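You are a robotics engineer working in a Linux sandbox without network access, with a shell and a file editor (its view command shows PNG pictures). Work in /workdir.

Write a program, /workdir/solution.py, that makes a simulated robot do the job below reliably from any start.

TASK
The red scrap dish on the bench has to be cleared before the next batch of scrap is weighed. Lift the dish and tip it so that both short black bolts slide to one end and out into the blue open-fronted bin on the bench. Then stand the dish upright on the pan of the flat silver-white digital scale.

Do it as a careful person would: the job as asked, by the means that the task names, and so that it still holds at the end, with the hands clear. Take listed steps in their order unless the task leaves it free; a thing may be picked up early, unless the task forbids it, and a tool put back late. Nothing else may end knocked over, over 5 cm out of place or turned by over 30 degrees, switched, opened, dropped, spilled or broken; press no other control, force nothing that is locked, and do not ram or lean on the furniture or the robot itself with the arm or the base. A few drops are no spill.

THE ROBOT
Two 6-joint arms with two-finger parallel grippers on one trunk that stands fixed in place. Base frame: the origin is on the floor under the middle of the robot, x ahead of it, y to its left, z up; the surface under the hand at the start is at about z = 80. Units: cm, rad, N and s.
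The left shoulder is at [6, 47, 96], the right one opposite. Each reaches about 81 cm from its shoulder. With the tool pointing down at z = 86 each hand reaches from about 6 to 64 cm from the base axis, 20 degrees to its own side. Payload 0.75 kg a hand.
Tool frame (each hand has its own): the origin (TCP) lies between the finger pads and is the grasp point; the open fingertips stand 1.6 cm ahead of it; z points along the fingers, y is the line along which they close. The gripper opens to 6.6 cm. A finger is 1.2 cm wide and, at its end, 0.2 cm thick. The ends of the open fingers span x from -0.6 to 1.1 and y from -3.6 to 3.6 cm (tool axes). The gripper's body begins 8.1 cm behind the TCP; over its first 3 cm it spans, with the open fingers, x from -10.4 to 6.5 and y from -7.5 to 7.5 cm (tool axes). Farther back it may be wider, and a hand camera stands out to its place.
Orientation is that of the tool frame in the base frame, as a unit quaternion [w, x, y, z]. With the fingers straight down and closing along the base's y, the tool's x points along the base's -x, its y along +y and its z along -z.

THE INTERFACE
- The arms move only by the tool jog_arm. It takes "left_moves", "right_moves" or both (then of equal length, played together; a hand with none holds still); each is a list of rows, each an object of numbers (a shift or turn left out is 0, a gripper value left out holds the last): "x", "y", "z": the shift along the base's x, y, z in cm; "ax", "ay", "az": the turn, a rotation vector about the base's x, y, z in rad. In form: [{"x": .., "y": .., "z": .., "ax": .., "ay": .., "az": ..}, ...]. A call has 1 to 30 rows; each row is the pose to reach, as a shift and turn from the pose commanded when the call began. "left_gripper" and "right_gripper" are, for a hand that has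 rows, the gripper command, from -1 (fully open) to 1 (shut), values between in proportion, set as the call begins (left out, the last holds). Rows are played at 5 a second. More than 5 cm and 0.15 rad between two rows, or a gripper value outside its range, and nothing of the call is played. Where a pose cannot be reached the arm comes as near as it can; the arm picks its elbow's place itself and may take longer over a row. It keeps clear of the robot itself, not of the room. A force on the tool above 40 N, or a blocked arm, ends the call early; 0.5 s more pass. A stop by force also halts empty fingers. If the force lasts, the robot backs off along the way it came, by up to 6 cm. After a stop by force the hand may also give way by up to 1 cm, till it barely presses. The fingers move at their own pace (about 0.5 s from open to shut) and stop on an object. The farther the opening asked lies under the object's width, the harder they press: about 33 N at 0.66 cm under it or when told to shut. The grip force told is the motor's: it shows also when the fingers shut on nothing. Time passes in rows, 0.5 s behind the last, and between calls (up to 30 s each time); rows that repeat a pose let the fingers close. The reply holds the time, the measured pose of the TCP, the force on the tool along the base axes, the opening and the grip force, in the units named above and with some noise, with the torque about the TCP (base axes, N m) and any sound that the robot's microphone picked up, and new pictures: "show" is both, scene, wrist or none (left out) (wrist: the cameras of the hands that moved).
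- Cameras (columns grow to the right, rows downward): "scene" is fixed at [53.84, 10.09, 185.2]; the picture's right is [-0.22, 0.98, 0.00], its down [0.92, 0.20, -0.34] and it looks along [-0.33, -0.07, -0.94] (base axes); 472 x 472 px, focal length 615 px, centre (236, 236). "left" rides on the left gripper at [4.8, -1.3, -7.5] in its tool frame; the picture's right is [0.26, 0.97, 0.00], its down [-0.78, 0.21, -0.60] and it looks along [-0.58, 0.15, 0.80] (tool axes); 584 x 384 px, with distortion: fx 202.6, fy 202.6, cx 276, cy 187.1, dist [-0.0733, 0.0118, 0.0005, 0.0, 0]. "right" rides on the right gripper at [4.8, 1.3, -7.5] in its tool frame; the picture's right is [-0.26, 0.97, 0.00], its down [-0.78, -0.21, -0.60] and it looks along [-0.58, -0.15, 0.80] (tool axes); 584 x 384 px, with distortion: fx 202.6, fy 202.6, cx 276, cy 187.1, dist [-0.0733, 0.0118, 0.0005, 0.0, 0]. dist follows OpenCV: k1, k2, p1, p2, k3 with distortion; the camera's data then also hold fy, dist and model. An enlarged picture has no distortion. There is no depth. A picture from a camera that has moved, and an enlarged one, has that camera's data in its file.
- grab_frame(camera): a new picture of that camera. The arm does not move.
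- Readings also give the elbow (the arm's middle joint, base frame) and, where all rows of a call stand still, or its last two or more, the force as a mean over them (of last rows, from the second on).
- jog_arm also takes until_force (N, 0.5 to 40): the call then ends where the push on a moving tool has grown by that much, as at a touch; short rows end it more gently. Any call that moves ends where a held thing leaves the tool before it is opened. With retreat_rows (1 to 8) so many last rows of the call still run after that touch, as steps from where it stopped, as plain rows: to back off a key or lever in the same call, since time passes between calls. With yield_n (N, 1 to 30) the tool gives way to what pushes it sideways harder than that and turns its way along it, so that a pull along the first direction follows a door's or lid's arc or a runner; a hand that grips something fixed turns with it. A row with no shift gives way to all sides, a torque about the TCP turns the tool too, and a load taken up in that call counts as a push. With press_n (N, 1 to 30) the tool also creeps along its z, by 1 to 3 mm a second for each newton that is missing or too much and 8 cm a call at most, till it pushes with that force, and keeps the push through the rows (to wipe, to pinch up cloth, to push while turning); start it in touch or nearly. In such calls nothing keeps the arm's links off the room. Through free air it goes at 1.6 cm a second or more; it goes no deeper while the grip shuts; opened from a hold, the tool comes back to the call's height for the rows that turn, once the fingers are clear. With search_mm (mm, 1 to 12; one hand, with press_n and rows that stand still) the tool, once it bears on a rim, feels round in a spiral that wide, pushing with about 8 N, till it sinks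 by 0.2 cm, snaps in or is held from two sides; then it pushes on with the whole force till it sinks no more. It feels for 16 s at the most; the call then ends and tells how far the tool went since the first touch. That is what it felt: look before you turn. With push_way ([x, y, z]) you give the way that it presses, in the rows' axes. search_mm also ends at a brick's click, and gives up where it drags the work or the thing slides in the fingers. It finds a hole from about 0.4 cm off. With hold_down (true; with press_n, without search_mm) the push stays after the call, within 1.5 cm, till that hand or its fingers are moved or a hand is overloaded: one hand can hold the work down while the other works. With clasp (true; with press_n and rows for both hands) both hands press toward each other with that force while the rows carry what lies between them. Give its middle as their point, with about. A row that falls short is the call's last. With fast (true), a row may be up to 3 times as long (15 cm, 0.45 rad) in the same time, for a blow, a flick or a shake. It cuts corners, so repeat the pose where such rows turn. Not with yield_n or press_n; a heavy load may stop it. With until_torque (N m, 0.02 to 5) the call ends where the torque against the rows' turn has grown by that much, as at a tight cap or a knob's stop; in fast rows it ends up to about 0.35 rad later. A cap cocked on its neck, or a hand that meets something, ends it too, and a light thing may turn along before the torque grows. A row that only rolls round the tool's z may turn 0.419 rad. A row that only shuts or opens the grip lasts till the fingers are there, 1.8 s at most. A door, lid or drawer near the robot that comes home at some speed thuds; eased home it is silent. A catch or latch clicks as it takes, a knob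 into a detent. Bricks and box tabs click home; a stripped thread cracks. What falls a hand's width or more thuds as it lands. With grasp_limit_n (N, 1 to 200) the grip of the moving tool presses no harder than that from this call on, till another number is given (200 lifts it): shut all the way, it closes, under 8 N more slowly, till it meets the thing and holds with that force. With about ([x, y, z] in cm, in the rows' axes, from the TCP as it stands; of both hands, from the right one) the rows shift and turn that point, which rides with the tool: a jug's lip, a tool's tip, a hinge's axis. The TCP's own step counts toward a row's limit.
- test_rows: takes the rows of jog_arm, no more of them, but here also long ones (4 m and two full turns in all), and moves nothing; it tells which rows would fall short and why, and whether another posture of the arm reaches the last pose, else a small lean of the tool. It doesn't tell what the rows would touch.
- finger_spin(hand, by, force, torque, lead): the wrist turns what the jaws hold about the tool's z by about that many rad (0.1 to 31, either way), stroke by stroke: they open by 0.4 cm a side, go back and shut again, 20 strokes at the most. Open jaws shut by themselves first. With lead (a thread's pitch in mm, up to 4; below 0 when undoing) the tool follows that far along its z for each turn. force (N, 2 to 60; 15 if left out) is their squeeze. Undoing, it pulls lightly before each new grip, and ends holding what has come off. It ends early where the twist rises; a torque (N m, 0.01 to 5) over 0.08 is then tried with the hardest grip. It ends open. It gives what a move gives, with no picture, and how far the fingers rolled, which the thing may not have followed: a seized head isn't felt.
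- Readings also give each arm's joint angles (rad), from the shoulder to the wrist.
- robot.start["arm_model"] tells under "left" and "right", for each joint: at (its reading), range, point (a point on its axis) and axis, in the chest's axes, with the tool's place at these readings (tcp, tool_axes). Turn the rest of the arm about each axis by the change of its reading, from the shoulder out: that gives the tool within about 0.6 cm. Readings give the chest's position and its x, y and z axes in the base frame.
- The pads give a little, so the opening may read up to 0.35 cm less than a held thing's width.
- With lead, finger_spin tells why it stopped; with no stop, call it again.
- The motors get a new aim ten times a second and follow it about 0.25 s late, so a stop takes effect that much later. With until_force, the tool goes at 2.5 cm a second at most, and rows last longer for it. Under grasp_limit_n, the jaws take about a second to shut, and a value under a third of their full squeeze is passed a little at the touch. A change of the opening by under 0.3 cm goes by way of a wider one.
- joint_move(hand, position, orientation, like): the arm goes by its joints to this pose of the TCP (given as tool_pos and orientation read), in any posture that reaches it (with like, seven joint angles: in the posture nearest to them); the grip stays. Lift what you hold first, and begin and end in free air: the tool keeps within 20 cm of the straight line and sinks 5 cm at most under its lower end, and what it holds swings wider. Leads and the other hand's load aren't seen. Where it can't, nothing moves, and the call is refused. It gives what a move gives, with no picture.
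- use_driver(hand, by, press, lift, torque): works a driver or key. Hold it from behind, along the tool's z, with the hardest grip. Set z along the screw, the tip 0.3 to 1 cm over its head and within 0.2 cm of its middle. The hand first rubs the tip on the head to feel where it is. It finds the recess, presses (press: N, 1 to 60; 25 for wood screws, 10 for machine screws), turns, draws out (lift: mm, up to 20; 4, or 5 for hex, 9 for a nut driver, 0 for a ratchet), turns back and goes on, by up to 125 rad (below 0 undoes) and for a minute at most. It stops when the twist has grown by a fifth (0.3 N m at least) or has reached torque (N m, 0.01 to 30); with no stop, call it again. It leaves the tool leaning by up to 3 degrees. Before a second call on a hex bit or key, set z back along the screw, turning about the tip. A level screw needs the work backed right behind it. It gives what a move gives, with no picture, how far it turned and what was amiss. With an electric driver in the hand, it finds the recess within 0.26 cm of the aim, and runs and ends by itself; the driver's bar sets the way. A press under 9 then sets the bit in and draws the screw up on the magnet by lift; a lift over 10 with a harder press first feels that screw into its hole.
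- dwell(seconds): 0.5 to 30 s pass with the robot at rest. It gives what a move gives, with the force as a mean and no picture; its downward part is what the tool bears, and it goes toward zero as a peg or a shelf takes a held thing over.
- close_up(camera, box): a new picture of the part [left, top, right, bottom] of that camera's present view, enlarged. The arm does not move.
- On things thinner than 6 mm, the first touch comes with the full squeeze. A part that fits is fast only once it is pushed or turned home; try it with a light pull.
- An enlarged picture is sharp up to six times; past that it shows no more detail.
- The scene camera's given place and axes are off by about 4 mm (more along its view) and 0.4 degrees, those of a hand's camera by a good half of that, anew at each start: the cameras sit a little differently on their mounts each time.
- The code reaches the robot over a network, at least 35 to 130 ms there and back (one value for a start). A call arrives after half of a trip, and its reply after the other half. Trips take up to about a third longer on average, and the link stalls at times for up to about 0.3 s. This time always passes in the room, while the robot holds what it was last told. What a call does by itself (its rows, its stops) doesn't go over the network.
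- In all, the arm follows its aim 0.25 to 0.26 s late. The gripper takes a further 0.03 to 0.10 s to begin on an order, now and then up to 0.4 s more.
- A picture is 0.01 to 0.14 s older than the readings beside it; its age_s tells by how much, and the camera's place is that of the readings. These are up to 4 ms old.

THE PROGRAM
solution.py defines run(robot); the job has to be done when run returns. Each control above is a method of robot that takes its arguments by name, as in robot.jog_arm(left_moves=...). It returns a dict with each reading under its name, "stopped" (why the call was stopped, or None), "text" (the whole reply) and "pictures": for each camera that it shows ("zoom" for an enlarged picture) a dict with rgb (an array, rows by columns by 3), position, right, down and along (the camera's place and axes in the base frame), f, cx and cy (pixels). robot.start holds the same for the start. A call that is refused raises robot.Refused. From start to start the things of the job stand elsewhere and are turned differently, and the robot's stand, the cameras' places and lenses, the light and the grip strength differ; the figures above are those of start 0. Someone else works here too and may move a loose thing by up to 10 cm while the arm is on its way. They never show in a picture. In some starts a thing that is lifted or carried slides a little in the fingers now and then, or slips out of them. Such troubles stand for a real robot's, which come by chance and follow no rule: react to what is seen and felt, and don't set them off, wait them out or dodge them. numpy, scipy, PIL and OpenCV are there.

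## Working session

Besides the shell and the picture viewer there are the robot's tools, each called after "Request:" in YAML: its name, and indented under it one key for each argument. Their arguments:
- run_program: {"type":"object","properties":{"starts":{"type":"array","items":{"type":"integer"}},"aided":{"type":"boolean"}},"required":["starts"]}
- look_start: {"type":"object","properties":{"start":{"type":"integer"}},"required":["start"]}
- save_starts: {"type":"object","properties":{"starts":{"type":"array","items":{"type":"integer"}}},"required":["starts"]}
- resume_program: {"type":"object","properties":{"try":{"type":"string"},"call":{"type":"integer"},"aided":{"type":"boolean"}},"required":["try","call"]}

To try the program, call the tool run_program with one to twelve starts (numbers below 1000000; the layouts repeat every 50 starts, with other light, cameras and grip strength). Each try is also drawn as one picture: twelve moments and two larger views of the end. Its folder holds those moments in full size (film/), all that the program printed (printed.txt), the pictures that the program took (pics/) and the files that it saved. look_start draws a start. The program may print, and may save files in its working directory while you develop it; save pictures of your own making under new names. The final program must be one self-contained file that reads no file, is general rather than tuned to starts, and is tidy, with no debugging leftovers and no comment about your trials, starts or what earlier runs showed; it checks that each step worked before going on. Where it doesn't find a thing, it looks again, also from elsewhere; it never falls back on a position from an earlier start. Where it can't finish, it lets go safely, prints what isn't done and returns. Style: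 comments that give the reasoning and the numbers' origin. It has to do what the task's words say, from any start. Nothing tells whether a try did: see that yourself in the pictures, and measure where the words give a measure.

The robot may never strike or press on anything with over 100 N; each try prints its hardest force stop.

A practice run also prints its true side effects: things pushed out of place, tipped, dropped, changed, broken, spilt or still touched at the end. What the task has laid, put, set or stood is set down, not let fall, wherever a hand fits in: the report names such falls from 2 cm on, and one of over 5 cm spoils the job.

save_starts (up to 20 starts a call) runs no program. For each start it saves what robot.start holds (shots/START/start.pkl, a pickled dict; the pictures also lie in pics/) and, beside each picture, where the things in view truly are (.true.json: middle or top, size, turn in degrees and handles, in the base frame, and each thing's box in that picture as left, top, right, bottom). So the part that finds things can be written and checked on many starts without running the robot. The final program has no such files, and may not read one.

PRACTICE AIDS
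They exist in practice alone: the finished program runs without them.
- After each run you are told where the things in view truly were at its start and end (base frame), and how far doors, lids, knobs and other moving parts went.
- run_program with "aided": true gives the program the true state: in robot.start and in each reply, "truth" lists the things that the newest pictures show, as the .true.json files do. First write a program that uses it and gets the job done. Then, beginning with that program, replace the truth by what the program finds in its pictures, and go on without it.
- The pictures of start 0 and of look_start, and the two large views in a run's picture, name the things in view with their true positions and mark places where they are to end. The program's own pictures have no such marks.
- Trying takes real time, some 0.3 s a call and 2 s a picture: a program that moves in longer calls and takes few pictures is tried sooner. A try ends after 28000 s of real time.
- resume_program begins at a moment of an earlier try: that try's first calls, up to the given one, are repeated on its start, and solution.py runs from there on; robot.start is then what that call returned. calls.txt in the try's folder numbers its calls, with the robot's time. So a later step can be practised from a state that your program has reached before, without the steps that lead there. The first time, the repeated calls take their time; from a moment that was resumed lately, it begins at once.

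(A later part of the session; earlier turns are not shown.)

```bash
cd /workdir && cat src/b_vision.py
```

```text
# ---------------------------------------------------------------- seeing

class View:
    """A picture with its camera. `robot_parts` are convex point sets that block the view."""

    slack = 0.02    # round their outlines: 1.7 cm at the arms' distance from the scene camera
    standing = (5.0, 5.0, 0.05, 0.005, 0.005, 0.5)    # spread of a thing that stands level

    def __init__(self, camera, picture, robot_parts):
        self.camera, self.robot_parts, self.cover = camera, robot_parts, []
        self.rgb = cv2.GaussianBlur(picture["rgb"].astype(np.float32), (0, 0), 0.7)
        axes = np.c_[picture["right"], picture["down"], picture["along"]]
        self.T = pose(picture["position"], Rotation.from_matrix(axes).as_matrix())
        self.K = np.array([[picture["f"], 0, picture["cx"]],
                           [0, picture.get("fy", picture["f"]), picture["cy"]], [0, 0, 1.0]])
        self.dist = np.array(picture.get("dist", np.zeros(5)), float)
        self.size = np.array(self.rgb.shape[1::-1])

    def past(self, dish):
        """The same view, for things that a dish at this pose may cover."""
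        view = copy(self)
        view.cover = [] if dish is None else [apply(dish, DISH)]
        return view

    def flatten(self, points):
        """Base-frame points on the ideal image plane at distance 1."""
        seen = (np.asarray(points) - self.T[:3, 3]) @ self.T[:3, :3]
        return seen[..., :2] / np.maximum(seen[..., 2:], 0.3)

    def pixels(self, points):
        flat = self.flatten(points)
        r2 = np.minimum((flat ** 2).sum(-1, keepdims=True), 5)    # the lens model's range
        flat = flat * (1 + self.dist[0] * r2 + self.dist[1] * r2 ** 2)
        return flat * self.K.diagonal()[:2] + self.K[:2, 2]

    def undistort(self, pixels):
        pixels = np.asarray(pixels, float).reshape(-1, 1, 2)
        return cv2.undistortPointsIter(pixels, self.K, self.dist, None, None, (3, 20, 1e-6))[:, 0]

    def on_plane(self, pixels, z):
        flat = self.undistort(pixels)
        rays = np.c_[flat, np.ones(len(flat))] @ self.T[:3, :3].T
        return self.T[:3, 3] + rays * (z - self.T[2, 3]) / np.minimum(rays[:, 2:], -1e-3)

    def distance(self, point):
        return norm(point - self.T[:3, 3])

    def sample(self, image, points):
        """The image's values where a 2-D array of base-frame points is seen."""
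        return cv2.remap(image, self.pixels(points).astype(np.float32), None, cv2.INTER_LINEAR,
                         borderMode=cv2.BORDER_REPLICATE)

    def clear(self, pixels):
        """Which pixels lie within the picture and are not covered."""
        flat = self.undistort(pixels)

        def under(shapes):
            return np.any([outside(self.flatten(s), flat) < self.slack for s in shapes], axis=0)

        covered = (under(self.robot_parts) & self.opaque(pixels)) | under(self.cover)
        return ((pixels > 2) & (pixels < self.size - 3)).all(1) & ~covered

    def opaque(self, pixels):
        return True

    def dark(self):
        """Fingers and bolts reach grey level 100 in bright light; the bench has 150 and more."""
        return self.rgb.max(-1) < 130

    def excess(self, channel):
        """How far one colour stands out over the others, in grey levels."""
        return self.rgb[..., channel] - np.delete(self.rgb, channel, -1).max(-1)

    def tint(self, channel):
        """The same as a share of the brightness; the 15 calms the grain in the dark."""
        return self.excess(channel) / (self.rgb[..., channel] + 15)


class HandView(View):
    """The fingers are so near the lens that its mount's play shifts them by 30 pixels.
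    So they are given a wide outline, of which only the dark grey part counts as finger."""

    slack = 0.1
    standing = (5.0, 5.0, 1.5, 0.1, 0.1, 0.5)    # the hand's read pose is off by up to 6 degrees

    def opaque(self, pixels):
        finger = self.dark() & (self.excess(0) < RED_DISH.excess)
        columns, rows = np.clip(pixels, 0, self.size - 1).astype(int).T
        return cv2.dilate(finger.astype(np.uint8), np.ones((7, 7), np.uint8))[rows, columns] > 0


@dataclass(frozen=True)
class Thing:
    name: str
    shape: np.ndarray
    channel: int
    tint: float       # halfway between the grey bench (under 0.1) and the thing's palest wall
    excess: float     # more than its reflection on the fingers (25 for the dish) shows
    area: tuple       # least and most cm^2 that it covers, seen from above


RED_DISH = Thing("dish", DISH, 0, 0.24, 38, (22, 140))
BLUE_BIN = Thing("bin", BIN, 2, 0.20, 8, (70, 400))


def patches(view, thing):
    """Outlines (in pixels) of the patches of the thing's colour, largest first."""
    mask = (view.tint(thing.channel) > thing.tint) & (view.excess(thing.channel) > thing.excess)
    mask = cv2.morphologyEx(mask.astype(np.uint8), cv2.MORPH_OPEN, np.ones((2, 2), np.uint8))
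    found = cv2.findContours(mask, cv2.RETR_EXTERNAL, cv2.CHAIN_APPROX_NONE)[0]
    found = sorted((c for c in found if len(c) > 30), key=cv2.contourArea, reverse=True)
    return [c[:, 0].astype(float) for c in found[:8]]


def fit_outline(view, thing, outline, guess, spread):
    """The pose near `guess` whose silhouette fits the outline, and the share of it that does.

    `spread` tells how far the guess may be off along and about the thing's own x, y and z.
    """
    step = np.roll(outline, -3, 0) - np.roll(outline, 3, 0)
    outward = np.c_[-step[:, 1], step[:, 0]] / (norm(step, axis=1, keepdims=True) + 1e-9)
    edge = (outline + 0.4 * outward)[::max(1, len(outline) // 200)]    # contours run inside
    flat, true_edge = view.undistort(edge), view.clear(edge)
    if true_edge.sum() < 20:
        return guess, 0.0
    distance = view.distance(guess[:3, 3])
    grain = max(0.05, 0.7 * distance / view.K[0, 0])

    def moved(change):
        return guess @ pose(change[:3], turn(change[3:]))

    def gaps(change):
        return outside(view.flatten(apply(moved(change), thing.shape)), flat) * distance

    def misfit(change, scale):
        # Whatever covers the thing draws its outline inward, never outward: so points far
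        # inside are forgiven and points outside are not.
        gap = gaps(change) / scale
        cost = np.where(gap > 0, 2 * np.sqrt(1 + gap ** 2) - 2, np.log1p(gap ** 2) * true_edge)
        return np.r_[np.sign(gap) * np.sqrt(cost), 2 * change / spread]

    change = np.zeros(6)
    for scale in (6 * grain, grain):
        change = least_squares(misfit, change, x_scale=[1, 1, 1, 0.2, 0.2, 0.2],
                               args=(scale,), max_nfev=25, ftol=1e-4).x
    gap = gaps(change)
    counted = true_edge | (gap > 3 * grain)
    return moved(change), float(np.mean(np.abs(gap[counted]) < 3 * grain))


HAND_EYE = (4.0, 4.0, 4.0, 0.15, 0.15, 0.3)       # what a hand camera's read pose may be off
PINCHED = (1.0, 0.15, 0.6, 0.03, 0.2, 0.03)       # a pinched wall can only slide in its plane
IN_AIR = (3.0, 3.0, 3.0, 0.1, 0.1, 0.1)


def find_standing(view, thing):
    """Search a whole picture for a thing on the bench; gives its pose and the fit's share."""
    best, best_share = None, 0.0
    height = thing.shape[:, 2].max()
    for outline in patches(view, thing):
        ground = view.on_plane(outline, BENCH + height / 2)[:, :2].astype(np.float32)
        (x, y), sides, angle = cv2.minAreaRect(ground)
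        if not thing.area[0] < sides[0] * sides[1] < thing.area[1]:
            continue
        for quarter in range(4 if thing is BLUE_BIN else 2):
            guess = level(x, y, BENCH, (angle + 90 * quarter) * DEG)
            T, share = fit_outline(view, thing, outline, guess, view.standing)
            if share > best_share:
                best, best_share = T, share
    return best, best_share


def track(view, thing, guess, spread):
    """Fit a thing that should be near `guess`; gives its pose and the fit's share."""
    shape = view.flatten(apply(guess, thing.shape))
    for outline in patches(view, thing):
        flat = view.undistort(outline)
        if np.median(outside(shape, flat)) * view.distance(guess[:3, 3]) < 3:
            # Bays in the outline are highlights, bolts or the robot, never the thing's edge.
            return fit_outline(view, thing, outline[outside(flat, flat) * view.K[0, 0] > -4],
                               guess, spread)
    return guess, 0.0


class ScaleFinder:
    """The scale has the bench's own grey, so it is known by its edge and its dark button."""

    def __init__(self, view):
        self.view = view
        self.grey = np.log(view.rgb.mean(-1) + 10)
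        # Edge points with their normals, 16 to a side, short of the rounded corners.
        run, points, normals = np.linspace(-1, 1, 16)[:, None], [], []
        half = np.array(SCALE_SIZE) / 2
        for out, along in ((X, Y), (-X, Y), (Y, X), (-Y, X)):
            points.append(out * half + run * along * (half - SCALE_CORNER) + Z * SCALE_SIZE[2])
            normals.append(np.tile(out, (16, 1)))
        self.points, self.normals = np.vstack(points), np.vstack(normals)

    def greys(self, states, points):
        """Log brightness at points of the scale, for rows of its x, y and yaw."""
        placed = points.reshape(-1, 3) @ spin(Z, states[:, 2]).transpose(0, 2, 1)
        placed += np.c_[states[:, :2], np.full(len(states), BENCH)][:, None]
        return self.view.sample(self.grey, placed).reshape(len(states), *points.shape[:-1])

    def contrast(self, states, inward):
        """For each edge point, the range of log brightness over these distances inward."""
        points = self.points - np.asarray(inward)[:, None, None] * self.normals
        return np.ptp(self.greys(states, points), axis=1)

    def button(self, states):
        """How much darker the button's place is than its surround (0 to 1)."""
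        angle = np.linspace(0, 2 * np.pi, 12, endpoint=False)
        circle = np.c_[np.cos(angle), np.sin(angle), 0 * angle]
        spot, surround = np.median(
            self.greys(states, BUTTON + np.array([0.65 * circle, 1.6 * circle])), axis=2).T
        return np.clip((surround - spot) / 0.4, 0, 1)

    def plain(self, T):
        """The share of the uncovered pan that is evenly light."""
        points = apply(T, corners(np.linspace(-7, 7, 8), np.linspace(-4, 9, 8), SCALE_SIZE[2:]))
        grey = self.view.sample(self.grey, points[None])[0]
        grey = grey[self.view.clear(self.view.pixels(points))]
        if len(grey) < 8:
            return 1.0
        return float(np.mean(grey > max(np.percentile(grey, 80) - 0.5, np.log(90))))

    def in_sight(self, T):
        """Which of the edge points are uncovered, and whether the button is."""
        visible = self.view.clear(self.view.pixels(apply(T, np.vstack([self.points, BUTTON]))))
        return visible[:-1], visible[-1]

    def refine(self, T):
        """The best pose near T and its score, which is 0.8 to 1 for the scale."""
        edge_visible, button_visible = self.in_sight(T)
        if min(edge_visible[:32].sum(), edge_visible[32:].sum()) < 8:
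            return T, 0.0

        state, steps = np.array([T[0, 3], T[1, 3], yaw_of(T)]), np.arange(-4, 5)
        for step, reach in ((0.4, 0.5), (0.1, 0.35)):
            states = state + step * corners(steps, steps, steps[1:-1] / 14)    # 14 cm to a corner
            # A line all round (the bench's grain makes 0.03), none just inside, and the button.
            line = np.minimum(self.contrast(states, np.linspace(-reach, reach, 5)) / 0.12, 1)
            clutter = np.minimum(self.contrast(states, (0.8, 1.3)) / 0.25, 1)
            button = self.button(states) if button_visible else 0.7
            scores = (line - clutter)[:, edge_visible].mean(1) + 0.3 * (button - 1)
            state = states[np.argsort(scores)[-5:]].mean(0)
        T = level(state[0], state[1], BENCH, state[2])
        return T, scores.max() * self.plain(T)

    def search(self):
        """The best pose and its score, from a plan view of all that is within reach."""
        cell, margin = 0.4, 36    # the margin, in cells, holds the scale's half diagonal
        xs, ys = np.arange(5, 80, cell), np.arange(-75, 75, cell)
        ground = corners(xs, ys, (BENCH + SCALE_SIZE[2],)).reshape(len(xs), len(ys), 3)
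        slope = np.dstack(np.gradient(self.view.sample(self.grey, ground)))
        visible = self.view.clear(self.view.pixels(ground.reshape(-1, 3))).reshape(len(xs), -1)
        busy = np.minimum(norm(slope, axis=-1) / 0.06, 1) * visible
        inside = corners(np.linspace(-7, 7, 6), np.linspace(-5, 7, 6), (0,))

        def mean_at(image, offsets):
            rows, columns = np.array(image.shape) - 2 * margin
            cells = np.round(offsets[:, :2] / cell).astype(int) + margin
            return sum(image[i:i + rows, j:j + columns] for i, j in cells) / len(cells)

        tried = []
        for yaw in np.arange(0, 180, 3) * DEG:
            axes = turn(Z * yaw)
            lead = np.abs(slope @ axes[:2, 0]) - np.abs(slope @ axes[:2, 1])
            match = -mean_at(busy, inside @ axes.T)
            for sign, points in ((1, self.points[:32]), (-1, self.points[32:])):
                line = cv2.dilate(np.clip(sign * lead / 0.04, 0, 1), np.ones((3, 3), np.uint8))
                match = match + mean_at(np.where(visible, line, 0.4), points @ axes.T) / 2
            peaks = (match == cv2.dilate(match, np.ones((7, 7), np.uint8))) & (match > 0.3)
            tried += [(match[i, j], xs[i + margin], ys[j + margin], yaw)
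                      for i, j in np.argwhere(peaks)]
        picked = []
        for _, x, y, yaw in sorted(tried, reverse=True):
            if len(picked) < 6 and all(np.hypot(x - a, y - b) > 1.5 for a, b, _ in picked):
                picked.append((x, y, yaw))
        found = [self.refine(level(x, y, BENCH, yaw + flip))
                 for x, y, yaw in picked for flip in (0, np.pi)]
        return max((entry for entry in found if self.unmistakable(entry[0])),
                   key=lambda entry: entry[1], default=(None, 0.0))

    def unmistakable(self, T):
        """The bench's edge and grain can pass for the scale's sides, but not for its button."""
        edge_visible, button_visible = self.in_sight(T)
        dark = self.button(np.array([[T[0, 3], T[1, 3], yaw_of(T)]]))[0] > 0.4
        return edge_visible.mean() > 0.6 and button_visible and dark


def within(view, shape):
    """Mask of the uncovered pixels that lie inside the outline of a convex shape."""
    hull = cv2.convexHull(np.round(view.pixels(shape)).astype(np.int32))
    mask = cv2.fillConvexPoly(np.zeros(view.rgb.shape[:2], np.uint8), hull, 1) > 0
    if mask.any():
        mask[mask] = view.clear(np.argwhere(mask)[:, ::-1])
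    return mask


def disc(diameter):
    size = max(3, int(diameter) | 1)
    return cv2.getStructuringElement(cv2.MORPH_ELLIPSE, (size, size))


def bolts_in(view, mask, middle):
    """Places of the bolts that a mask shows near the point `middle`, and at its height.

    A bolt covers 2 to 3.2 cm^2 whichever way it lies; a patch of over 4 is two bolts.
    """
    per_cm = view.K[0, 0] / ((middle - view.T[:3, 3]) @ view.T[:3, 2])
    mask = cv2.morphologyEx(mask.astype(np.uint8), cv2.MORPH_CLOSE, disc(0.3 * per_cm))
    mask = cv2.morphologyEx(mask, cv2.MORPH_OPEN, disc(0.45 * per_cm))
    _, _, stats, centres = cv2.connectedComponentsWithStats(mask)
    places = []
    for area, centre in zip(stats[1:, cv2.CC_STAT_AREA] / per_cm ** 2, centres[1:]):
        if 0.6 < area < 9:
            places += [view.on_plane(centre, middle[2])[0]] * (2 if area > 4 else 1)
    return places


def bolts_in_dish(view, dish):
    """A bolt mirrors up to a fifth of the dish's red. Glare has as little, but is not dark."""
    rim, red = within(view, apply(dish, ring(4.7, 3.7, 0.8, 3.0))), view.excess(0)
    if not rim.any():
        return []
    return bolts_in(view, rim & view.dark() & (red < 0.33 * np.median(red[rim])),
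                    apply(dish, Z * 1.6))


def bolts_in_bin(view, bin_pose):
    """Even the shaded corners keep a third of the bin's blue; a bolt has less than a fifth."""
    mouth, blue = within(view, apply(bin_pose, BIN_MOUTH)), view.excess(2)
    if not mouth.any():
        return []
    return bolts_in(view, mouth & (blue < 0.23 * np.median(blue[mouth])), apply(bin_pose, Z * 1.2))
```

```bash
cd /workdir && cat src/d_plan.py; cat dev/hook.py
```

```text
# ---------------------------------------------------------------- planning

MARGIN = 1.3          # least gap to anything: the readings are off by about 1 cm
SIDE_MARGIN = 3.0     # the same, plus up to 1.7 cm that friction bends a long move
CARRY_MARGIN = 3.7    # the same, plus 0.7 cm for the sag of the held dish
PINCH_HEIGHT = 2.6    # of the TCP in the dish: the fingertips stay 0.5 cm off its floor
HOVER = 3.3           # over the grasp: the fingertips are then 1.2 cm above the rim
STAGE = 8.0           # over the grasp: the hand's camera has the whole dish in view
TIP_STEP = 5          # degrees between the poses of the tipping
SAFE_TIP = 70         # degrees; the end wall still holds the bolts safely
ON_END = 90           # the end wall is level
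FULL_TIP = 125        # steel slides off it at 110 to 114, and the reading may be 8 too high
EXTRA_TIP = 20        # at most so much more for a bolt that lingers
LIP_RISES = (0.3, 1.0, 2.0, 3.5, 5.0, 7.0)    # over the least height, to keep the hand off the bin


def hand_points():
    """Points along all edges of the hand, and how much of the margin each may use up."""
    points, allowance = [], []
    for index, part in enumerate(hand_parts(WALL_OPENING)):
        pairs = np.array([(a, b) for i, a in enumerate(part) for b in part[:i]])
        shares = np.linspace(0, 1, 7)[:, None, None]
        dense = (pairs[:, 0] * shares + pairs[:, 1] * (1 - shares)).reshape(-1, 3)
        dense = np.vstack([part, dense[np.unique(np.round(dense / 2), axis=0,
                                                 return_index=True)[1]]])
        points.append(dense)
        # The fingertips are guided by the hand's camera, so they may come 1 cm nearer.
        allowance.append(np.full(len(dense), 1.0 if index in (0, 2) else 0.0))
    return np.vstack(points), np.concatenate(allowance)


HAND_POINTS, HAND_ALLOWANCE = hand_points()
DISH_POINTS = np.vstack([ring(5, 4, 1.1, 0), corners((-2.5, 0, 2.5), (-4, 0, 4), (0,)),
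                         corners((-5, 5), (0,), (0,))])


def swept(path, points):
    path = np.asarray(path)
    return points @ path[:, :3, :3].transpose(0, 2, 1) + path[:, None, :3, 3]


@dataclass
class World:
    """What was last seen. `back` is the x at which the working strip of the bench ends."""
    dish: np.ndarray = None
    bin: np.ndarray = None
    scale: np.ndarray = None
    back: float = np.inf

    def blocks(self, points):
        """For each thing in the way, the points' level distance from it and the z of its top."""
        x, y = points[..., 0], points[..., 1]
        things = [(ground_gap(points, T, size), BENCH + size[2])
                  for T, size in ((self.bin, BIN_SIZE), (self.scale, SCALE_SIZE)) if T is not None]
        return things + [(x - 22, 84),                                   # the robot's stand
                         (np.hypot(x - 6, np.abs(y) - 47) - 11, 101),    # the arms' bases
                         (self.back + 4 - x, 88),      # behind the strip stand low fixtures
                         (self.back + 11 - x, 130)]    # and then tall tools

    def gaps(self, points):
        z = points[..., 2]
        return np.min([z - BENCH] + [corner_gap(gap, z - top) for gap, top in self.blocks(points)],
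                      axis=0)

    def hand_gap(self, path):
        return (self.gaps(swept(path, HAND_POINTS)) + HAND_ALLOWANCE).min()

    def lift_needed(self, points):
        """How far each row of points must rise to pass safely over all that is not tall."""
        tops = [np.where(gap < SIDE_MARGIN, top, BENCH)
                for gap, top in self.blocks(points) if top < BENCH + 10]
        return (np.max(tops, axis=0) + CARRY_MARGIN - points[..., 2]).max(-1)


def pinch(end, side, along, lean):
    """The tool's pose in the dish's frame for a pinch on a long wall.

    The fingers lean toward the pouring end (`end` is its sign on the dish's x), with the
    camera on that side. The lean is taken off the angle that the wrist must turn through
    to tip the dish, and it lengthens the reach.
    """
    z = X * end * np.sin(lean) - Z * np.cos(lean)
    x = X * end * np.cos(lean) + Z * np.sin(lean)
    return pose((end * along, side * (DISH_SIZE[1] - DISH_WALL) / 2, PINCH_HEIGHT),
                np.c_[x, np.cross(z, x), z])


def eased(grasp):
    """The grasp to stand the dish down with. If it has swung so far in the fingers that the
    hand's back would touch the bench, it goes down aslant and swings back as it lands."""
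    grasp = grasp @ pose(0, turn(Y * min(42 * DEG - np.arcsin(grasp[2, 0]), 0)))
    # However deep the pinch looks, the dish's floor keeps the fingertips off the bench.
    return raised(grasp, max(PINCH_HEIGHT - grasp[2, 3], 0))


def lip_of(grasp):
    """The middle of the rim at the pouring end, which is on the camera's side of the hand."""
    return np.array([np.sign(grasp[0, 0]) * DISH_SIZE[0] / 2, 0, DISH_SIZE[2]])


def can_hold(world, arm, dish, grasp):
    """Whether the arm can go straight down to this grasp and up again."""
    path = [raised(dish @ grasp, height) for height in (STAGE, HOVER, 0)]
    return arm.leeway(path) > 0.1 and world.hand_gap(path) > MARGIN


def can_surely_hold(world, arm, spot, grasp):
    """The same for a dish that is yet to be stood there, up to 0.7 cm and 5 degrees off."""
    return all(can_hold(world, arm, spot @ level(x, y, 0, yaw * DEG), grasp)
               for x, y, yaw in corners((-0.5, 0.5), (-0.5, 0.5), (-5, 5)))


def grasps(world, arm, dish, bolts=(), holds=can_hold, leans=(30, 20, 10, 0)):
    """The pinches that the arm can take, with their costs, best first."""
    bolts = apply(inv(dish), np.reshape(bolts, (-1, 3)))
    found = []
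    for end, side, along, lean in product((1, -1), (1, -1), (-1.5, 0.0, 1.5), leans):
        if lean > 30:
            along = max(along, -0.8)    # else the inner finger's back would meet the end wall
        grasp = pinch(end, side, along, lean * DEG)
        if holds(world, arm, dish, grasp):
            # The inner finger needs a patch of 3.2 x 2.2 cm along the wall, free of bolts.
            crowding = max((min(2.5 - abs(x - grasp[0, 3]), 3.1 - abs(y - grasp[1, 3]))
                            for x, y, _ in bolts), default=0.0)
            ease = min(arm.leeway([dish @ grasp]), 0.3)
            found.append((3 * max(crowding, 0) + 0.3 * along + 0.05 * abs(lean - 30) - 2 * ease,
                          grasp))
    return sorted(found, key=lambda entry: entry[0])


def carry_path(world, arm, grasp, start, end):
    """Tool poses that take the level dish from pose to pose as low as is safe, or None."""
    turning = wrap(yaw_of(end) - yaw_of(start))
    turns = [turning] + ([turning - np.sign(turning) * 2 * np.pi] if abs(turning) > 1 else [])
    shares = np.linspace(0, 1, 25)
    body = np.vstack([DISH_POINTS, apply(grasp, HAND_POINTS)])
    # The turn may come late or early, and the way may bow toward the arm's shoulder:
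    # either keeps the wrist within reach while it swings round the dish.
    for bow, whole_turn, (begin, finish) in product((0, 6, 12), turns,
                                                    ((0, 1), (0.4, 1), (0, 0.6))):
        places = start[:2, 3] + np.outer(shares, end[:2, 3] - start[:2, 3])
        inward = arm.shoulder[:2] - places
        places += bow * np.sin(np.pi * shares)[:, None] * inward / norm(inward, axis=1)[:, None]
        yaws = yaw_of(start) + whole_turn * np.clip((shares - begin) / (finish - begin), 0, 1)
        across = [level(*place, BENCH, yaw) for place, yaw in zip(places, yaws)]
        if arm.leeway([raised(T, 8) @ grasp for T in across[2:]]) < -0.2:
            continue
        lifts = world.lift_needed(swept(across, body))
        lifts[[0, -1]] = np.maximum(lifts[[0, -1]], (start[2, 3] - BENCH, end[2, 3] - BENCH))
        # Ramps of 1 in 1.5 lead up to and down from each high place.
        lifts = (lifts - norm(places - places[:, None], axis=-1) / 1.5).max(-1)
        across = [raised(T, lift) for T, lift in zip(across, lifts)] + [end]
        path = [T @ grasp for T in across]
        # A dish that has slid in the fingers may leave the arm tight at the very beginning.
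        if (arm.leeway(path) > -0.1 and arm.leeway(path[2:]) > 0.06
                and min(world.hand_gap(path[2:]),
                        world.gaps(swept(across[2:], DISH_POINTS)).min()) > MARGIN):
            return path
    return None


def tipping(world, grasp, heading, lip_height):
    """Dish poses, TIP_STEP apart, that tip it about its lip, which stays over one spot."""
    lip = lip_of(grasp)
    # The bolts should land 1.5 cm behind the bin's middle, away from the low front; they
    # leave the lip with a little speed and come down about 1 cm beyond it.
    spot = apply(world.bin, Y * 1.5) - turn(Z * heading) @ X
    angles = np.arange(0, FULL_TIP + EXTRA_TIP + 1, TIP_STEP) * DEG
    # Until the dish is on end its bottom edge hangs under the lip, and the arm lags.
    heights = lip_height + np.maximum(np.cos(angles), 0) * (lip[2] + CARRY_MARGIN - MARGIN)
    return [pose((*spot[:2], height) - axes @ lip, axes) for height, axes in zip(
        heights, turn(Z * heading) @ spin(Y, angles) @ turn(Z * np.pi * (lip[0] < 0)))]


@dataclass
class Pour:
    cost: float
    way_there: list    # tool poses
    tipping: list      # dish poses


def plan_pour(world, arm, grasp, start, rises=LIP_RISES, spare=0):
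    """The heading that lets the lip stay lowest with room for the wrist, or None.

    `spare` (0 or 1) asks for enough room that a pinch a little off its plan will do too.
    """
    options = []
    for heading in np.arange(0, 360, 10) * DEG:
        for rise in rises:
            dishes = tipping(world, grasp, heading, BENCH + BIN_SIZE[2] + MARGIN + rise)
            path = [T @ grasp for T in dishes[:FULL_TIP // TIP_STEP + 1]]
            leeway = arm.leeway(path)
            if leeway < -0.3:
                break
            gap = world.hand_gap(path[::-5]) if leeway > 0.06 + 0.07 * spare else 0.0
            if gap > MARGIN + 0.3 + 0.4 * spare:
                options.append((rise - 0.7 * min(gap, 4) - 6 * min(leeway, 0.3), dishes))
                if gap > 4:
                    break
    for cost, dishes in sorted(options, key=lambda entry: entry[0])[:25]:
        way_there = carry_path(world, arm, grasp, start, dishes[0])
        if way_there:
            return Pour(cost, way_there, dishes)
    return None


def grasp_for_pouring(world, arm, dish, bolts, holds, leans=(40, 30, 20, 10, 0), rises=LIP_RISES):
    """The pinch that suits both the bolts' places and the pour, or None."""
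    tried, options = [], []
    for cost, grasp in grasps(world, arm, dish, bolts, holds, leans):
        # The two best for each wall and end are enough to choose from.
        kind = (grasp[0, 0] > 0, grasp[1, 3] > 0)
        if tried.count(kind) < 2:
            tried.append(kind)
            pour = plan_pour(world, arm, grasp, dish, rises, spare=1)
            if pour:
                options.append((cost + pour.cost, grasp))
    return min(options, key=lambda entry: entry[0])[1] if options else None


# A bolt that falls far might bounce over the bin's low front. A lip up to 5 cm over the walls
# will do; else it is worth moving the dish to where it can be held for a lip 3.3 cm over them.
grasp_for_fair_pouring = partial(grasp_for_pouring, rises=LIP_RISES[:4])
grasp_for_low_pouring = partial(grasp_for_pouring, leans=(40, 30), rises=LIP_RISES[:3])


def plan_set_down(world, arm, grasp, start, spots, suits=None):
    """The first spot that suits and on which the arm can stand the dish, and the way; or None."""
    for spot in spots:
        if can_hold(world, arm, spot, eased(grasp)):
            path = carry_path(world, arm, grasp, start, raised(spot, CARRY_MARGIN))
            if path and (suits is None or suits(spot)):
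                return spot, path
    return None


def pan_spots(world, arm, grasp, start):
    """The middle of the pan with the dish turned this way or that, the easiest first."""
    spots = [level(*apply(world.scale, PAN), yaw_of(world.scale) + yaw * DEG)
             for yaw in range(0, 360, 30)]
    return sorted(spots, key=lambda T: apart(T, start)[1] - 10 * min(arm.leeway([T @ grasp]), 0.3))


def grasp_for_weighing(world, arm, dish, bolts, holds):
    """A pinch with which the arm can take the dish to the pan, or None."""
    for _, grasp in grasps(world, arm, dish, bolts, holds):
        if plan_set_down(world, arm, grasp, dish, pan_spots(world, arm, grasp, dish)):
            return grasp
    return None


def bench_spots(world):
    """Free places for the dish between the two arms, the most open and central first."""
    found = []
    for behind, y, yaw in product((12, 14, 10, 16), range(-14, 15, 2), range(0, 360, 30)):
        # The strip is 23 cm deep, so these places lie within the bench's front edge.
        spot = level(world.back - behind, y, BENCH, yaw * DEG)
        points = apply(spot, DISH_POINTS)
        gap = min(ground_gap(points, world.bin, BIN_SIZE).min(),
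                  ground_gap(points, world.scale, SCALE_SIZE).min())
        if gap > 2.5:
            found.append((0.15 * abs(y) + 0.1 * abs(behind - 13) + 0.02 * abs(yaw % 180 - 90)
                          - 0.5 * min(gap, 7), spot))
    return [spot for _, spot in sorted(found, key=lambda entry: entry[0])]


def free_path(world, arm, start, end):
    """A way for the empty hand that keeps above both of its ends and clear of everything."""
    def gap(path):
        dip = min(T[2, 3] for T in path) - min(start[2, 3], end[2, 3])
        return min(world.hand_gap(path), 5 + dip) if arm.leeway(path) > 0 else 0.0

    ways = []
    for height in (0, 6, 12):
        first, last = (raised(T, height if T[2, 3] < 105 else 0) for T in (start, end))
        ways.append([first] + arm.swing(first, last) + [end])
    return max(ways, key=lambda path: min(gap(path), 4))


def lookout(world, arm, place):
    """The easiest tool pose in which the hand's camera looks down on a place from 29 cm."""
    # Leaning by 10 degrees puts the place between the fingertips and the picture's top.
    lean = pose((3.4, 0, 21), turn(Y * 190 * DEG))
    poses = [level(*place[:2], BENCH, yaw * DEG) @ lean for yaw in range(0, 360, 20)]
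    return max(poses, key=lambda T: min(arm.leeway([T]), world.hand_gap([T]) / 10, 0.3)
               - 0.05 * apart(T, arm.rest)[1])


# ======== dev hook
import time as _time, pickle as _pickle
_run = run
_LOG = []
def _say(*a):
    _LOG.append(' '.join(str(x) for x in a))
def _r(v, n=1): return np.round(np.asarray(v, float), n).tolist()
class _Spy:
    def __init__(self, robot):
        self._robot = robot; self.start = robot.start; self.Refused = robot.Refused; self.n = 0; self.last = {}; self.note(robot.start)
    def note(self, r):
        for t in r.get('truth', []) or []:
            if t['name'] in ('scrap dish', 'reject bin', 'digital scale'):
                self.last[t['name']] = t
        self.bolts = [t for t in r.get('truth', []) or [] if t['name'] == 'short reject bolt'] or getattr(self, 'bolts', [])
    def __getattr__(self, name):
        f = getattr(self._robot, name)
        def call(**k):
            r = f(**k); self.n += 1; self.note(r)
            if name == 'jog_arm':
                s = 'left' if 'left_moves' in k else 'right'
                _say('   ', self.n, s[0], len(k[s + '_moves']), 't', r.get('clock'), r[s + '_tool_pos'], 'F', r[s + '_contact_force'], 'q', _r(np.array(r[s + '_joint angles'])[4:], 2), 'w', r[s + '_gripper_width'], r[s + '_gripper_force'], r['stopped'] or '', [l for l in r['text'].split('\n') if 'heard' in l] or '')
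            elif name in ('grab_frame', 'close_up'):
                _say('   ', self.n, name, k.get('camera'), self.state())
            return r
        return call
    def state(self):
        return ' '.join(f"{n.split()[1]}{_r(t['centre'])}y{t['yaw']:.0f}t{t['tilt']:.0f}" for n, t in self.last.items()) + ' b' + str([_r(b['centre']) for b in self.bolts])
def _wrap(owner, name, show):
    f = owner[name] if isinstance(owner, dict) else getattr(owner, name)
    def g(*a, **k):
        t0 = _time.process_time()
        if show is None: _say('>', name, *[x.side for x in a if isinstance(x, Arm)])
        r = f(*a, **k)
        if show: _say('  =', name, show(r, a), '%.1fs' % (_time.process_time() - t0))
        return r
    if isinstance(owner, dict): owner[name] = g
    else: setattr(owner, name, g)
def _P(T): return None if T is None else f"{_r(T[:3, 3])}y{np.degrees(yaw_of(T)):.0f}t{np.degrees(tilt_of(T)):.0f}"
def _G(G): return None if G is None else f"{_r(G[:3, 3])} lean {np.degrees(np.arctan2(G[0, 2], -G[2, 2])):.0f} roll {np.degrees(np.arcsin(G[1, 2])):.0f} twist {np.degrees(np.arcsin(G[1, 0])):.0f}"
for _n in ('round', 'take', 'tip', 'lower', 'stand', 'count_binned', 'put_back', 'give_up', 'fetch_bolt', 'right_dish'):
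    if hasattr(Job, _n): _wrap(Job, _n, None)
_wrap(globals(), 'track', lambda r, a: f"{a[1].name} {_P(r[0])} {r[1]:.2f}")
_wrap(globals(), 'find_standing', lambda r, a: f"{a[1].name} {_P(r[0])} {r[1]:.2f}")
_wrap(globals(), 'bolts_in_dish', lambda r, a: _r(r))
_wrap(globals(), 'bolts_in_bin', lambda r, a: _r(r))
_wrap(Job, 'take', lambda r, a: _G(a[2]))
_wrap(ScaleFinder, 'search', lambda r, a: f"{_P(r[0])} {r[1]:.2f}")
_wrap(Job, 'scale_moved', lambda r, a: r)
_wrap(Job, 'bin_moved', lambda r, a: r)
_wrap(Job, 'true_offset', lambda r, a: f"{_r(r)} seen in bin {_r(apply(inv(a[0].world.bin), apply(a[2].dish, a[3]) + r))}")
_wrap(Job, 'find_scale', lambda r, a: _P(r))
_wrap(Job, 'measure_hold', lambda r, a: _G(a[1].grasp))
_OFF = []
_to = Job.true_offset
def _to2(self, view, arm, point, *a):
    cu = self.robot._robot.close_up; got = []
    real = self.close_up
    def spy(*x):
        v = real(*x); got.append(v); return v
    self.close_up = spy
    try: r = _to(self, view, arm, point, *a)
    finally: del self.close_up
    v = got[0]
    _OFF.append(dict(rgb=v.rgb.astype(np.float16), T=v.T, K=v.K, parts=v.robot_parts, dish=arm.dish, point=point, bin=self.world.bin, scale=self.world.scale, truth=dict(self.robot.last)))
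    return r
Job.true_offset = _to2
_Si = Setback.__init__
def _init(self, *a): _say('!!!', *a); _Si(self, *a)
Setback.__init__ = _init
_JOGS = []
_jog = Arm.jog
def _jog2(self, poses, *a, **k):
    q = lambda: np.delete(self.reading[self.side + '_joint angles'], 2)
    q0, aim0 = q(), self.aim
    _jog(self, poses, *a, **k)
    if self.grasp is not None and tilt_of(self.dish) > 1.0 and 'truth' in self.robot.start:
        self.robot.note(self.robot._robot.grab_frame(camera='scene')); L = self.robot.last
        if 'reject bin' in L:
            B = level(*L['reject bin']['centre'][:2], 80, L['reject bin']['yaw'] * DEG); e = np.sign(self.grasp[0, 0])
            lip = np.array(L['scrap dish']['centre']) + self.dish[:3, :3] @ (5 * e, 0, 1.5)
            w = apply(inv(B), lip); rd = apply(inv(B), apply(self.dish, (5 * e, 0, 3))); am = apply(inv(B), apply(self.aim @ inv(self.grasp), (5 * e, 0, 3)))
            _say('LIP tilt', round(np.degrees(tilt_of(self.dish))), L['scrap dish']['tilt'], 'true', _r(w), 'read', _r(rd), 'aim', _r(am), 'axis', _r(B[:3, :3].T @ self.dish[:3, 1], 2), 'bolts', [_r(apply(inv(B), b['centre'])) for b in self.robot.bolts])
    _JOGS.append(dict(side=self.side, q0=q0, q1=q(), cmd=self.inverse([aim0] + list(poses))[0], tool=self.tool, aim=self.aim, qt=self.inverse([self.tool])[0][0], F=self.reading[self.side + '_contact_force']))
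Arm.jog = _jog2
def run(robot):
    spy = _Spy(robot)
    try: _run(spy)
    finally:
        _say('END', spy.state())
        _pickle.dump(_OFF, open('off.pkl', 'wb'))
        _pickle.dump(_JOGS, open('jogs.pkl', 'wb'))
        open('log.txt', 'w').write('\n'.join(_LOG) + '\n')
```

Request:
run_program:
  starts: [112,119,114,103,162]
  aided: true

```text
start 112: the program ran to its end; ended at 113 s after 98 calls; force stops 0; side effects: none; picture: runs/018_start112/film.png
truly, at the start (base frame, cm): scrap dish middle [35.0, 5.0, 81.5], turned -90.0 degrees; reject bin middle [41.9, 33.8, 83.7], turned 163.0 degrees; short reject bolt middle [35.0, 6.5, 81.6], turned -90.0 degrees; short reject bolt middle [35.0, 3.5, 81.6], turned -90.0 degrees; digital scale pan top [37.8, -17.0, 81.8], turned -90.0 degrees; digital scale middle [36.0, -17.0, 80.9], turned -90.0 degrees; digital scale tare button middle [27.4, -22.5, 81.9], slid to -0.0 (shut 0.0, open 0.2); flange bolt middle [54.5, 20.5, 82.6], turned -90.0 degrees; flange bolt middle [54.5, 16.0, 82.6], turned -67.0 degrees; flange bolt middle [54.5, 11.5, 82.6], turned -44.0 degrees; direction switch middle [61.4, 44.0, 107.5], slid to 0.0 (shut 0.0, open 1.2); left nest clamp middle [60.5, -6.9, 88.2], turned to 0.0 degrees (shut 0.0, open 100.0); alignment pin middle [54.5, 0.0, 82.7], turned -70.0 degrees; flange bolt middle [58.0, 20.5, 82.6], turned -21.0 degrees; flange bolt middle [58.0, 16.0, 82.6], turned 2.0 degrees; battery pack middle [62.0, 47.0, 111.9], turned -90.0 degrees
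truly, at the end (base frame, cm): scrap dish middle [37.8, -16.8, 83.3], turned -92.0 degrees; reject bin middle [41.9, 33.8, 83.7], turned 163.0 degrees; short reject bolt middle [40.3, 31.4, 81.2], turned -100.0 degrees; short reject bolt middle [47.2, 36.7, 81.3], turned 98.0 degrees; digital scale pan top [37.8, -17.0, 81.8], turned -90.0 degrees; digital scale tare button middle [27.4, -22.5, 81.9], slid to -0.0 (shut 0.0, open 0.2); digital scale middle [36.0, -17.0, 80.9], turned -90.0 degrees
truly, parts that move: digital scale tare button slides from 0 (shut) to 2 (open) mm: -0 at the start, -0 to -0 on the way, -0 at the end; direction switch slides from 0 (shut) to 12 (open) mm: 0 at the start, 0 to 0 on the way, 0 at the end; left nest clamp turns from 0 (shut) to 100 (open) degrees: 0 at the start, 0 to 0 on the way, 0 at the end; test bolt turns from 0 (shut) to 790 (open) degrees: 0 at the start, 0 to 0 on the way, 0 at the end; pallet switch turns from 0 (shut) to 90 (open) degrees: 0 at the start, 0 to 0 on the way, 0 at the end; nutrunner trigger slides from 0 (shut) to 6 (open) mm: -0 at the start, -0 to -0 on the way, -0 at the end
Done: both bolts are in the bin and the dish stands on the scale.

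start 119: the program ran to its end; ended at 163 s after 141 calls; force stops 0; side effects: none; picture: runs/018_start119/film.png
truly, at the start (base frame, cm): scrap dish middle [35.0, 0.0, 81.5], turned -90.0 degrees; reject bin middle [42.9, 15.7, 83.7], turned 3.0 degrees; short reject bolt middle [35.0, 1.5, 81.6], turned -90.0 degrees; short reject bolt middle [35.0, -1.5, 81.6], turned -90.0 degrees; digital scale pan top [37.8, -22.0, 81.8], turned -90.0 degrees; digital scale middle [36.0, -22.0, 80.9], turned -90.0 degrees; digital scale tare button middle [27.4, -27.5, 81.9], slid to -0.0 (shut 0.0, open 0.2); flange bolt middle [54.5, 11.0, 82.6], turned -67.0 degrees; flange bolt middle [54.5, 15.5, 82.6], turned -90.0 degrees; flange bolt middle [54.5, 6.5, 82.6], turned -44.0 degrees; left nest clamp middle [60.5, -11.9, 88.2], turned to 0.0 degrees (shut 0.0, open 100.0); alignment pin middle [54.5, -5.0, 82.7], turned -70.0 degrees; alignment pin middle [54.5, -1.5, 82.7], turned -90.0 degrees; flange bolt middle [58.0, 11.0, 82.6], turned 2.0 degrees; flange bolt middle [58.0, 15.5, 82.6], turned -21.0 degrees; flange bolt middle [58.0, 6.5, 82.6], turned 25.0 degrees
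truly, at the end (base frame, cm): scrap dish middle [38.3, -21.6, 83.3], turned -59.0 degrees; reject bin middle [42.8, 15.7, 83.7], turned 3.0 degrees; short reject bolt middle [44.2, 17.9, 81.2], turned -148.0 degrees; short reject bolt middle [42.2, 20.8, 81.2], turned -44.0 degrees; digital scale pan top [37.8, -22.0, 81.8], turned -90.0 degrees; digital scale tare button middle [27.4, -27.5, 81.9], slid to -0.0 (shut 0.0, open 0.2); digital scale middle [36.0, -22.0, 80.9], turned -90.0 degrees
truly, parts that move: digital scale tare button slides from 0 (shut) to 2 (open) mm: -0 at the start, -0 to -0 on the way, -0 at the end; left nest clamp turns from 0 (shut) to 100 (open) degrees: 0 at the start, 0 to 0 on the way, 0 at the end; test bolt turns from 0 (shut) to 790 (open) degrees: 0 at the start, 0 to 0 on the way, 0 at the end; right bench drawer slides from 0 (shut) to 330 (open) mm: 0 at the start, 0 to 0 on the way, 0 at the end
Setback: the dish is not where it was.
Done: both bolts are in the bin and the dish stands on the scale.

start 114: the program ran to its end; ended at 115 s after 105 calls; force stops 0; side effects: none; picture: runs/018_start114/film.png
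truly, at the start (base frame, cm): scrap dish middle [40.0, 5.0, 81.5], turned -90.0 degrees; reject bin middle [38.4, 31.0, 83.7], turned 145.0 degrees; short reject bolt middle [40.0, 6.5, 81.6], turned -90.0 degrees; short reject bolt middle [40.0, 3.5, 81.6], turned -90.0 degrees; digital scale pan top [42.8, -17.0, 81.8], turned -90.0 degrees; digital scale tare button middle [32.4, -22.5, 81.9], slid to -0.0 (shut 0.0, open 0.2); digital scale middle [41.0, -17.0, 80.9], turned -90.0 degrees; flange bolt middle [59.5, 20.5, 82.6], turned -90.0 degrees; flange bolt middle [59.5, 16.0, 82.6], turned -67.0 degrees; direction switch middle [66.4, 44.0, 107.5], slid to 0.0 (shut 0.0, open 1.2); flange bolt middle [59.5, 11.5, 82.6], turned -44.0 degrees
truly, at the end (base frame, cm): scrap dish middle [42.8, -17.2, 83.3], turned -90.0 degrees; reject bin middle [38.4, 30.9, 83.7], turned 145.0 degrees; short reject bolt middle [34.9, 32.5, 81.4], turned -135.0 degrees; short reject bolt middle [35.1, 28.8, 81.2], turned -174.0 degrees; digital scale pan top [42.8, -17.0, 81.8], turned -90.0 degrees; digital scale tare button middle [32.4, -22.5, 81.9], slid to -0.0 (shut 0.0, open 0.2); digital scale middle [41.0, -17.0, 80.9], turned -90.0 degrees
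truly, parts that move: digital scale tare button slides from 0 (shut) to 2 (open) mm: -0 at the start, -0 to -0 on the way, -0 at the end; direction switch slides from 0 (shut) to 12 (open) mm: 0 at the start, 0 to 0 on the way, 0 at the end; left nest clamp turns from 0 (shut) to 100 (open) degrees: 0 at the start, 0 to 0 on the way, 0 at the end; test bolt turns from 0 (shut) to 790 (open) degrees: 0 at the start, 0 to 0 on the way, 0 at the end; scanner trigger slides from 0 (shut) to 4 (open) mm: -0 at the start, -0 to -0 on the way, -0 at the end
Setback: the dish has been moved.
Done: both bolts are in the bin and the dish stands on the scale.

start 103: the program ran to its end; ended at 247 s after 214 calls; force stops 0; side effects: none; picture: runs/018_start103/film.png
truly, at the start (base frame, cm): scrap dish middle [35.0, 0.0, 81.5], turned -90.0 degrees; reject bin middle [38.8, 20.0, 83.7], turned 61.0 degrees; short reject bolt middle [35.0, 1.5, 81.6], turned -90.0 degrees; short reject bolt middle [35.0, -1.5, 81.6], turned -90.0 degrees; digital scale pan top [37.8, -22.0, 81.8], turned -90.0 degrees; digital scale tare button middle [27.4, -27.5, 81.9], slid to -0.0 (shut 0.0, open 0.2); digital scale middle [36.0, -22.0, 80.9], turned -90.0 degrees; flange bolt middle [54.5, 11.0, 82.6], turned -67.0 degrees; flange bolt middle [54.5, 15.5, 82.6], turned -90.0 degrees; flange bolt middle [54.5, 6.5, 82.6], turned -44.0 degrees; left nest clamp middle [60.5, -11.9, 88.2], turned to 0.0 degrees (shut 0.0, open 100.0); alignment pin middle [54.5, -5.0, 82.7], turned -70.0 degrees; flange bolt middle [58.0, 11.0, 82.6], turned 2.0 degrees; flange bolt middle [58.0, 15.5, 82.6], turned -21.0 degrees; flange bolt middle [58.0, 6.5, 82.6],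 turned 25.0 degrees; alignment pin middle [54.5, -1.5, 82.7], turned -90.0 degrees
truly, at the end (base frame, cm): scrap dish middle [38.0, -21.6, 83.3], turned -90.0 degrees; reject bin middle [38.8, 20.1, 83.7], turned 61.0 degrees; short reject bolt middle [12.4, 14.6, 5.4], turned 15.0 degrees; short reject bolt middle [32.9, 21.0, 81.2], turned 40.0 degrees; digital scale pan top [37.8, -22.0, 81.8], turned -90.0 degrees; digital scale tare button middle [27.4, -27.5, 81.9], slid to -0.0 (shut 0.0, open 0.2); digital scale middle [36.0, -22.0, 80.9], turned -90.0 degrees
truly, parts that move: digital scale tare button slides from 0 (shut) to 2 (open) mm: -0 at the start, -0 to -0 on the way, -0 at the end; left nest clamp turns from 0 (shut) to 100 (open) degrees: 0 at the start, 0 to 0 on the way, 0 at the end; test bolt turns from 0 (shut) to 790 (open) degrees: 0 at the start, 0 to 0 on the way, 0 at the end; right bench drawer slides from 0 (shut) to 330 (open) mm: 0 at the start, 0 to 0 on the way, 0 at the end
Setback: the dish is not in the fingers.
Setback: the dish has slid too far to be tipped.
Setback: the dish has been moved.
Not done: only 1 of the 2 bolts were seen in the bin.

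start 162: the program ran to its end; ended at 121 s after 108 calls; force stops 0; side effects: none; picture: runs/018_start162/film.png
truly, at the start (base frame, cm): scrap dish middle [35.0, 5.0, 81.5], turned -90.0 degrees; reject bin middle [41.9, 33.8, 83.7], turned 163.0 degrees; short reject bolt middle [35.0, 6.5, 81.6], turned -90.0 degrees; short reject bolt middle [35.0, 3.5, 81.6], turned -90.0 degrees; digital scale pan top [37.8, -17.0, 81.8], turned -90.0 degrees; flange bolt middle [54.5, 16.0, 82.6], turned -67.0 degrees; flange bolt middle [54.5, 20.5, 82.6], turned -90.0 degrees; flange bolt middle [54.5, 11.5, 82.6], turned -44.0 degrees; right nest clamp middle [60.5, -55.1, 88.2], turned to 0.0 degrees (shut 0.0, open 100.0); digital scale tare button middle [27.4, -22.5, 81.9], slid to -0.0 (shut 0.0, open 0.2); flange bolt middle [58.0, 16.0, 82.6], turned 2.0 degrees; flange bolt middle [58.0, 20.5, 82.6], turned -21.0 degrees; flange bolt middle [58.0, 11.5, 82.6], turned 25.0 degrees; battery pack middle [62.0, 47.0, 111.9], turned -90.0 degrees; alignment pin middle [54.5, 3.5, 82.7], turned -90.0 degrees; bolt tray middle [58.0, 16.0, 81.8], turned -90.0 degrees
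truly, at the end (base frame, cm): scrap dish middle [37.6, -16.5, 83.3], turned -92.0 degrees; reject bin middle [41.9, 33.8, 83.7], turned 163.0 degrees; short reject bolt middle [43.6, 29.1, 81.2], turned 86.0 degrees; short reject bolt middle [42.6, 34.1, 81.2], turned -108.0 degrees; digital scale pan top [37.8, -17.0, 81.8], turned -90.0 degrees; digital scale tare button middle [27.4, -22.5, 81.9], slid to -0.0 (shut 0.0, open 0.2); digital scale middle [36.0, -17.0, 80.9], turned -90.0 degrees
truly, parts that move: right nest clamp turns from 0 (shut) to 100 (open) degrees: 0 at the start, 0 to 0 on the way, 0 at the end; digital scale tare button slides from 0 (shut) to 2 (open) mm: -0 at the start, -0 to -0 on the way, -0 at the end; test bolt turns from 0 (shut) to 790 (open) degrees: 0 at the start, 0 to 0 on the way, 0 at the end; scanner trigger slides from 0 (shut) to 4 (open) mm: -0 at the start, -0 to -0 on the way, -0 at the end; direction switch slides from 0 (shut) to 12 (open) mm: 0 at the start, 0 to 0 on the way, 0 at the end; left nest clamp turns from 0 (shut) to 100 (open) degrees: 0 at the start, 0 to 0 on the way, 0 at the end; right bench drawer slides from 0 (shut) to 330 (open) mm: 0 at the start, 0 to 0 on the way, 0 at the end
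Setback: the dish has been moved.
Done: both bolts are in the bin and the dish stands on the scale.
```

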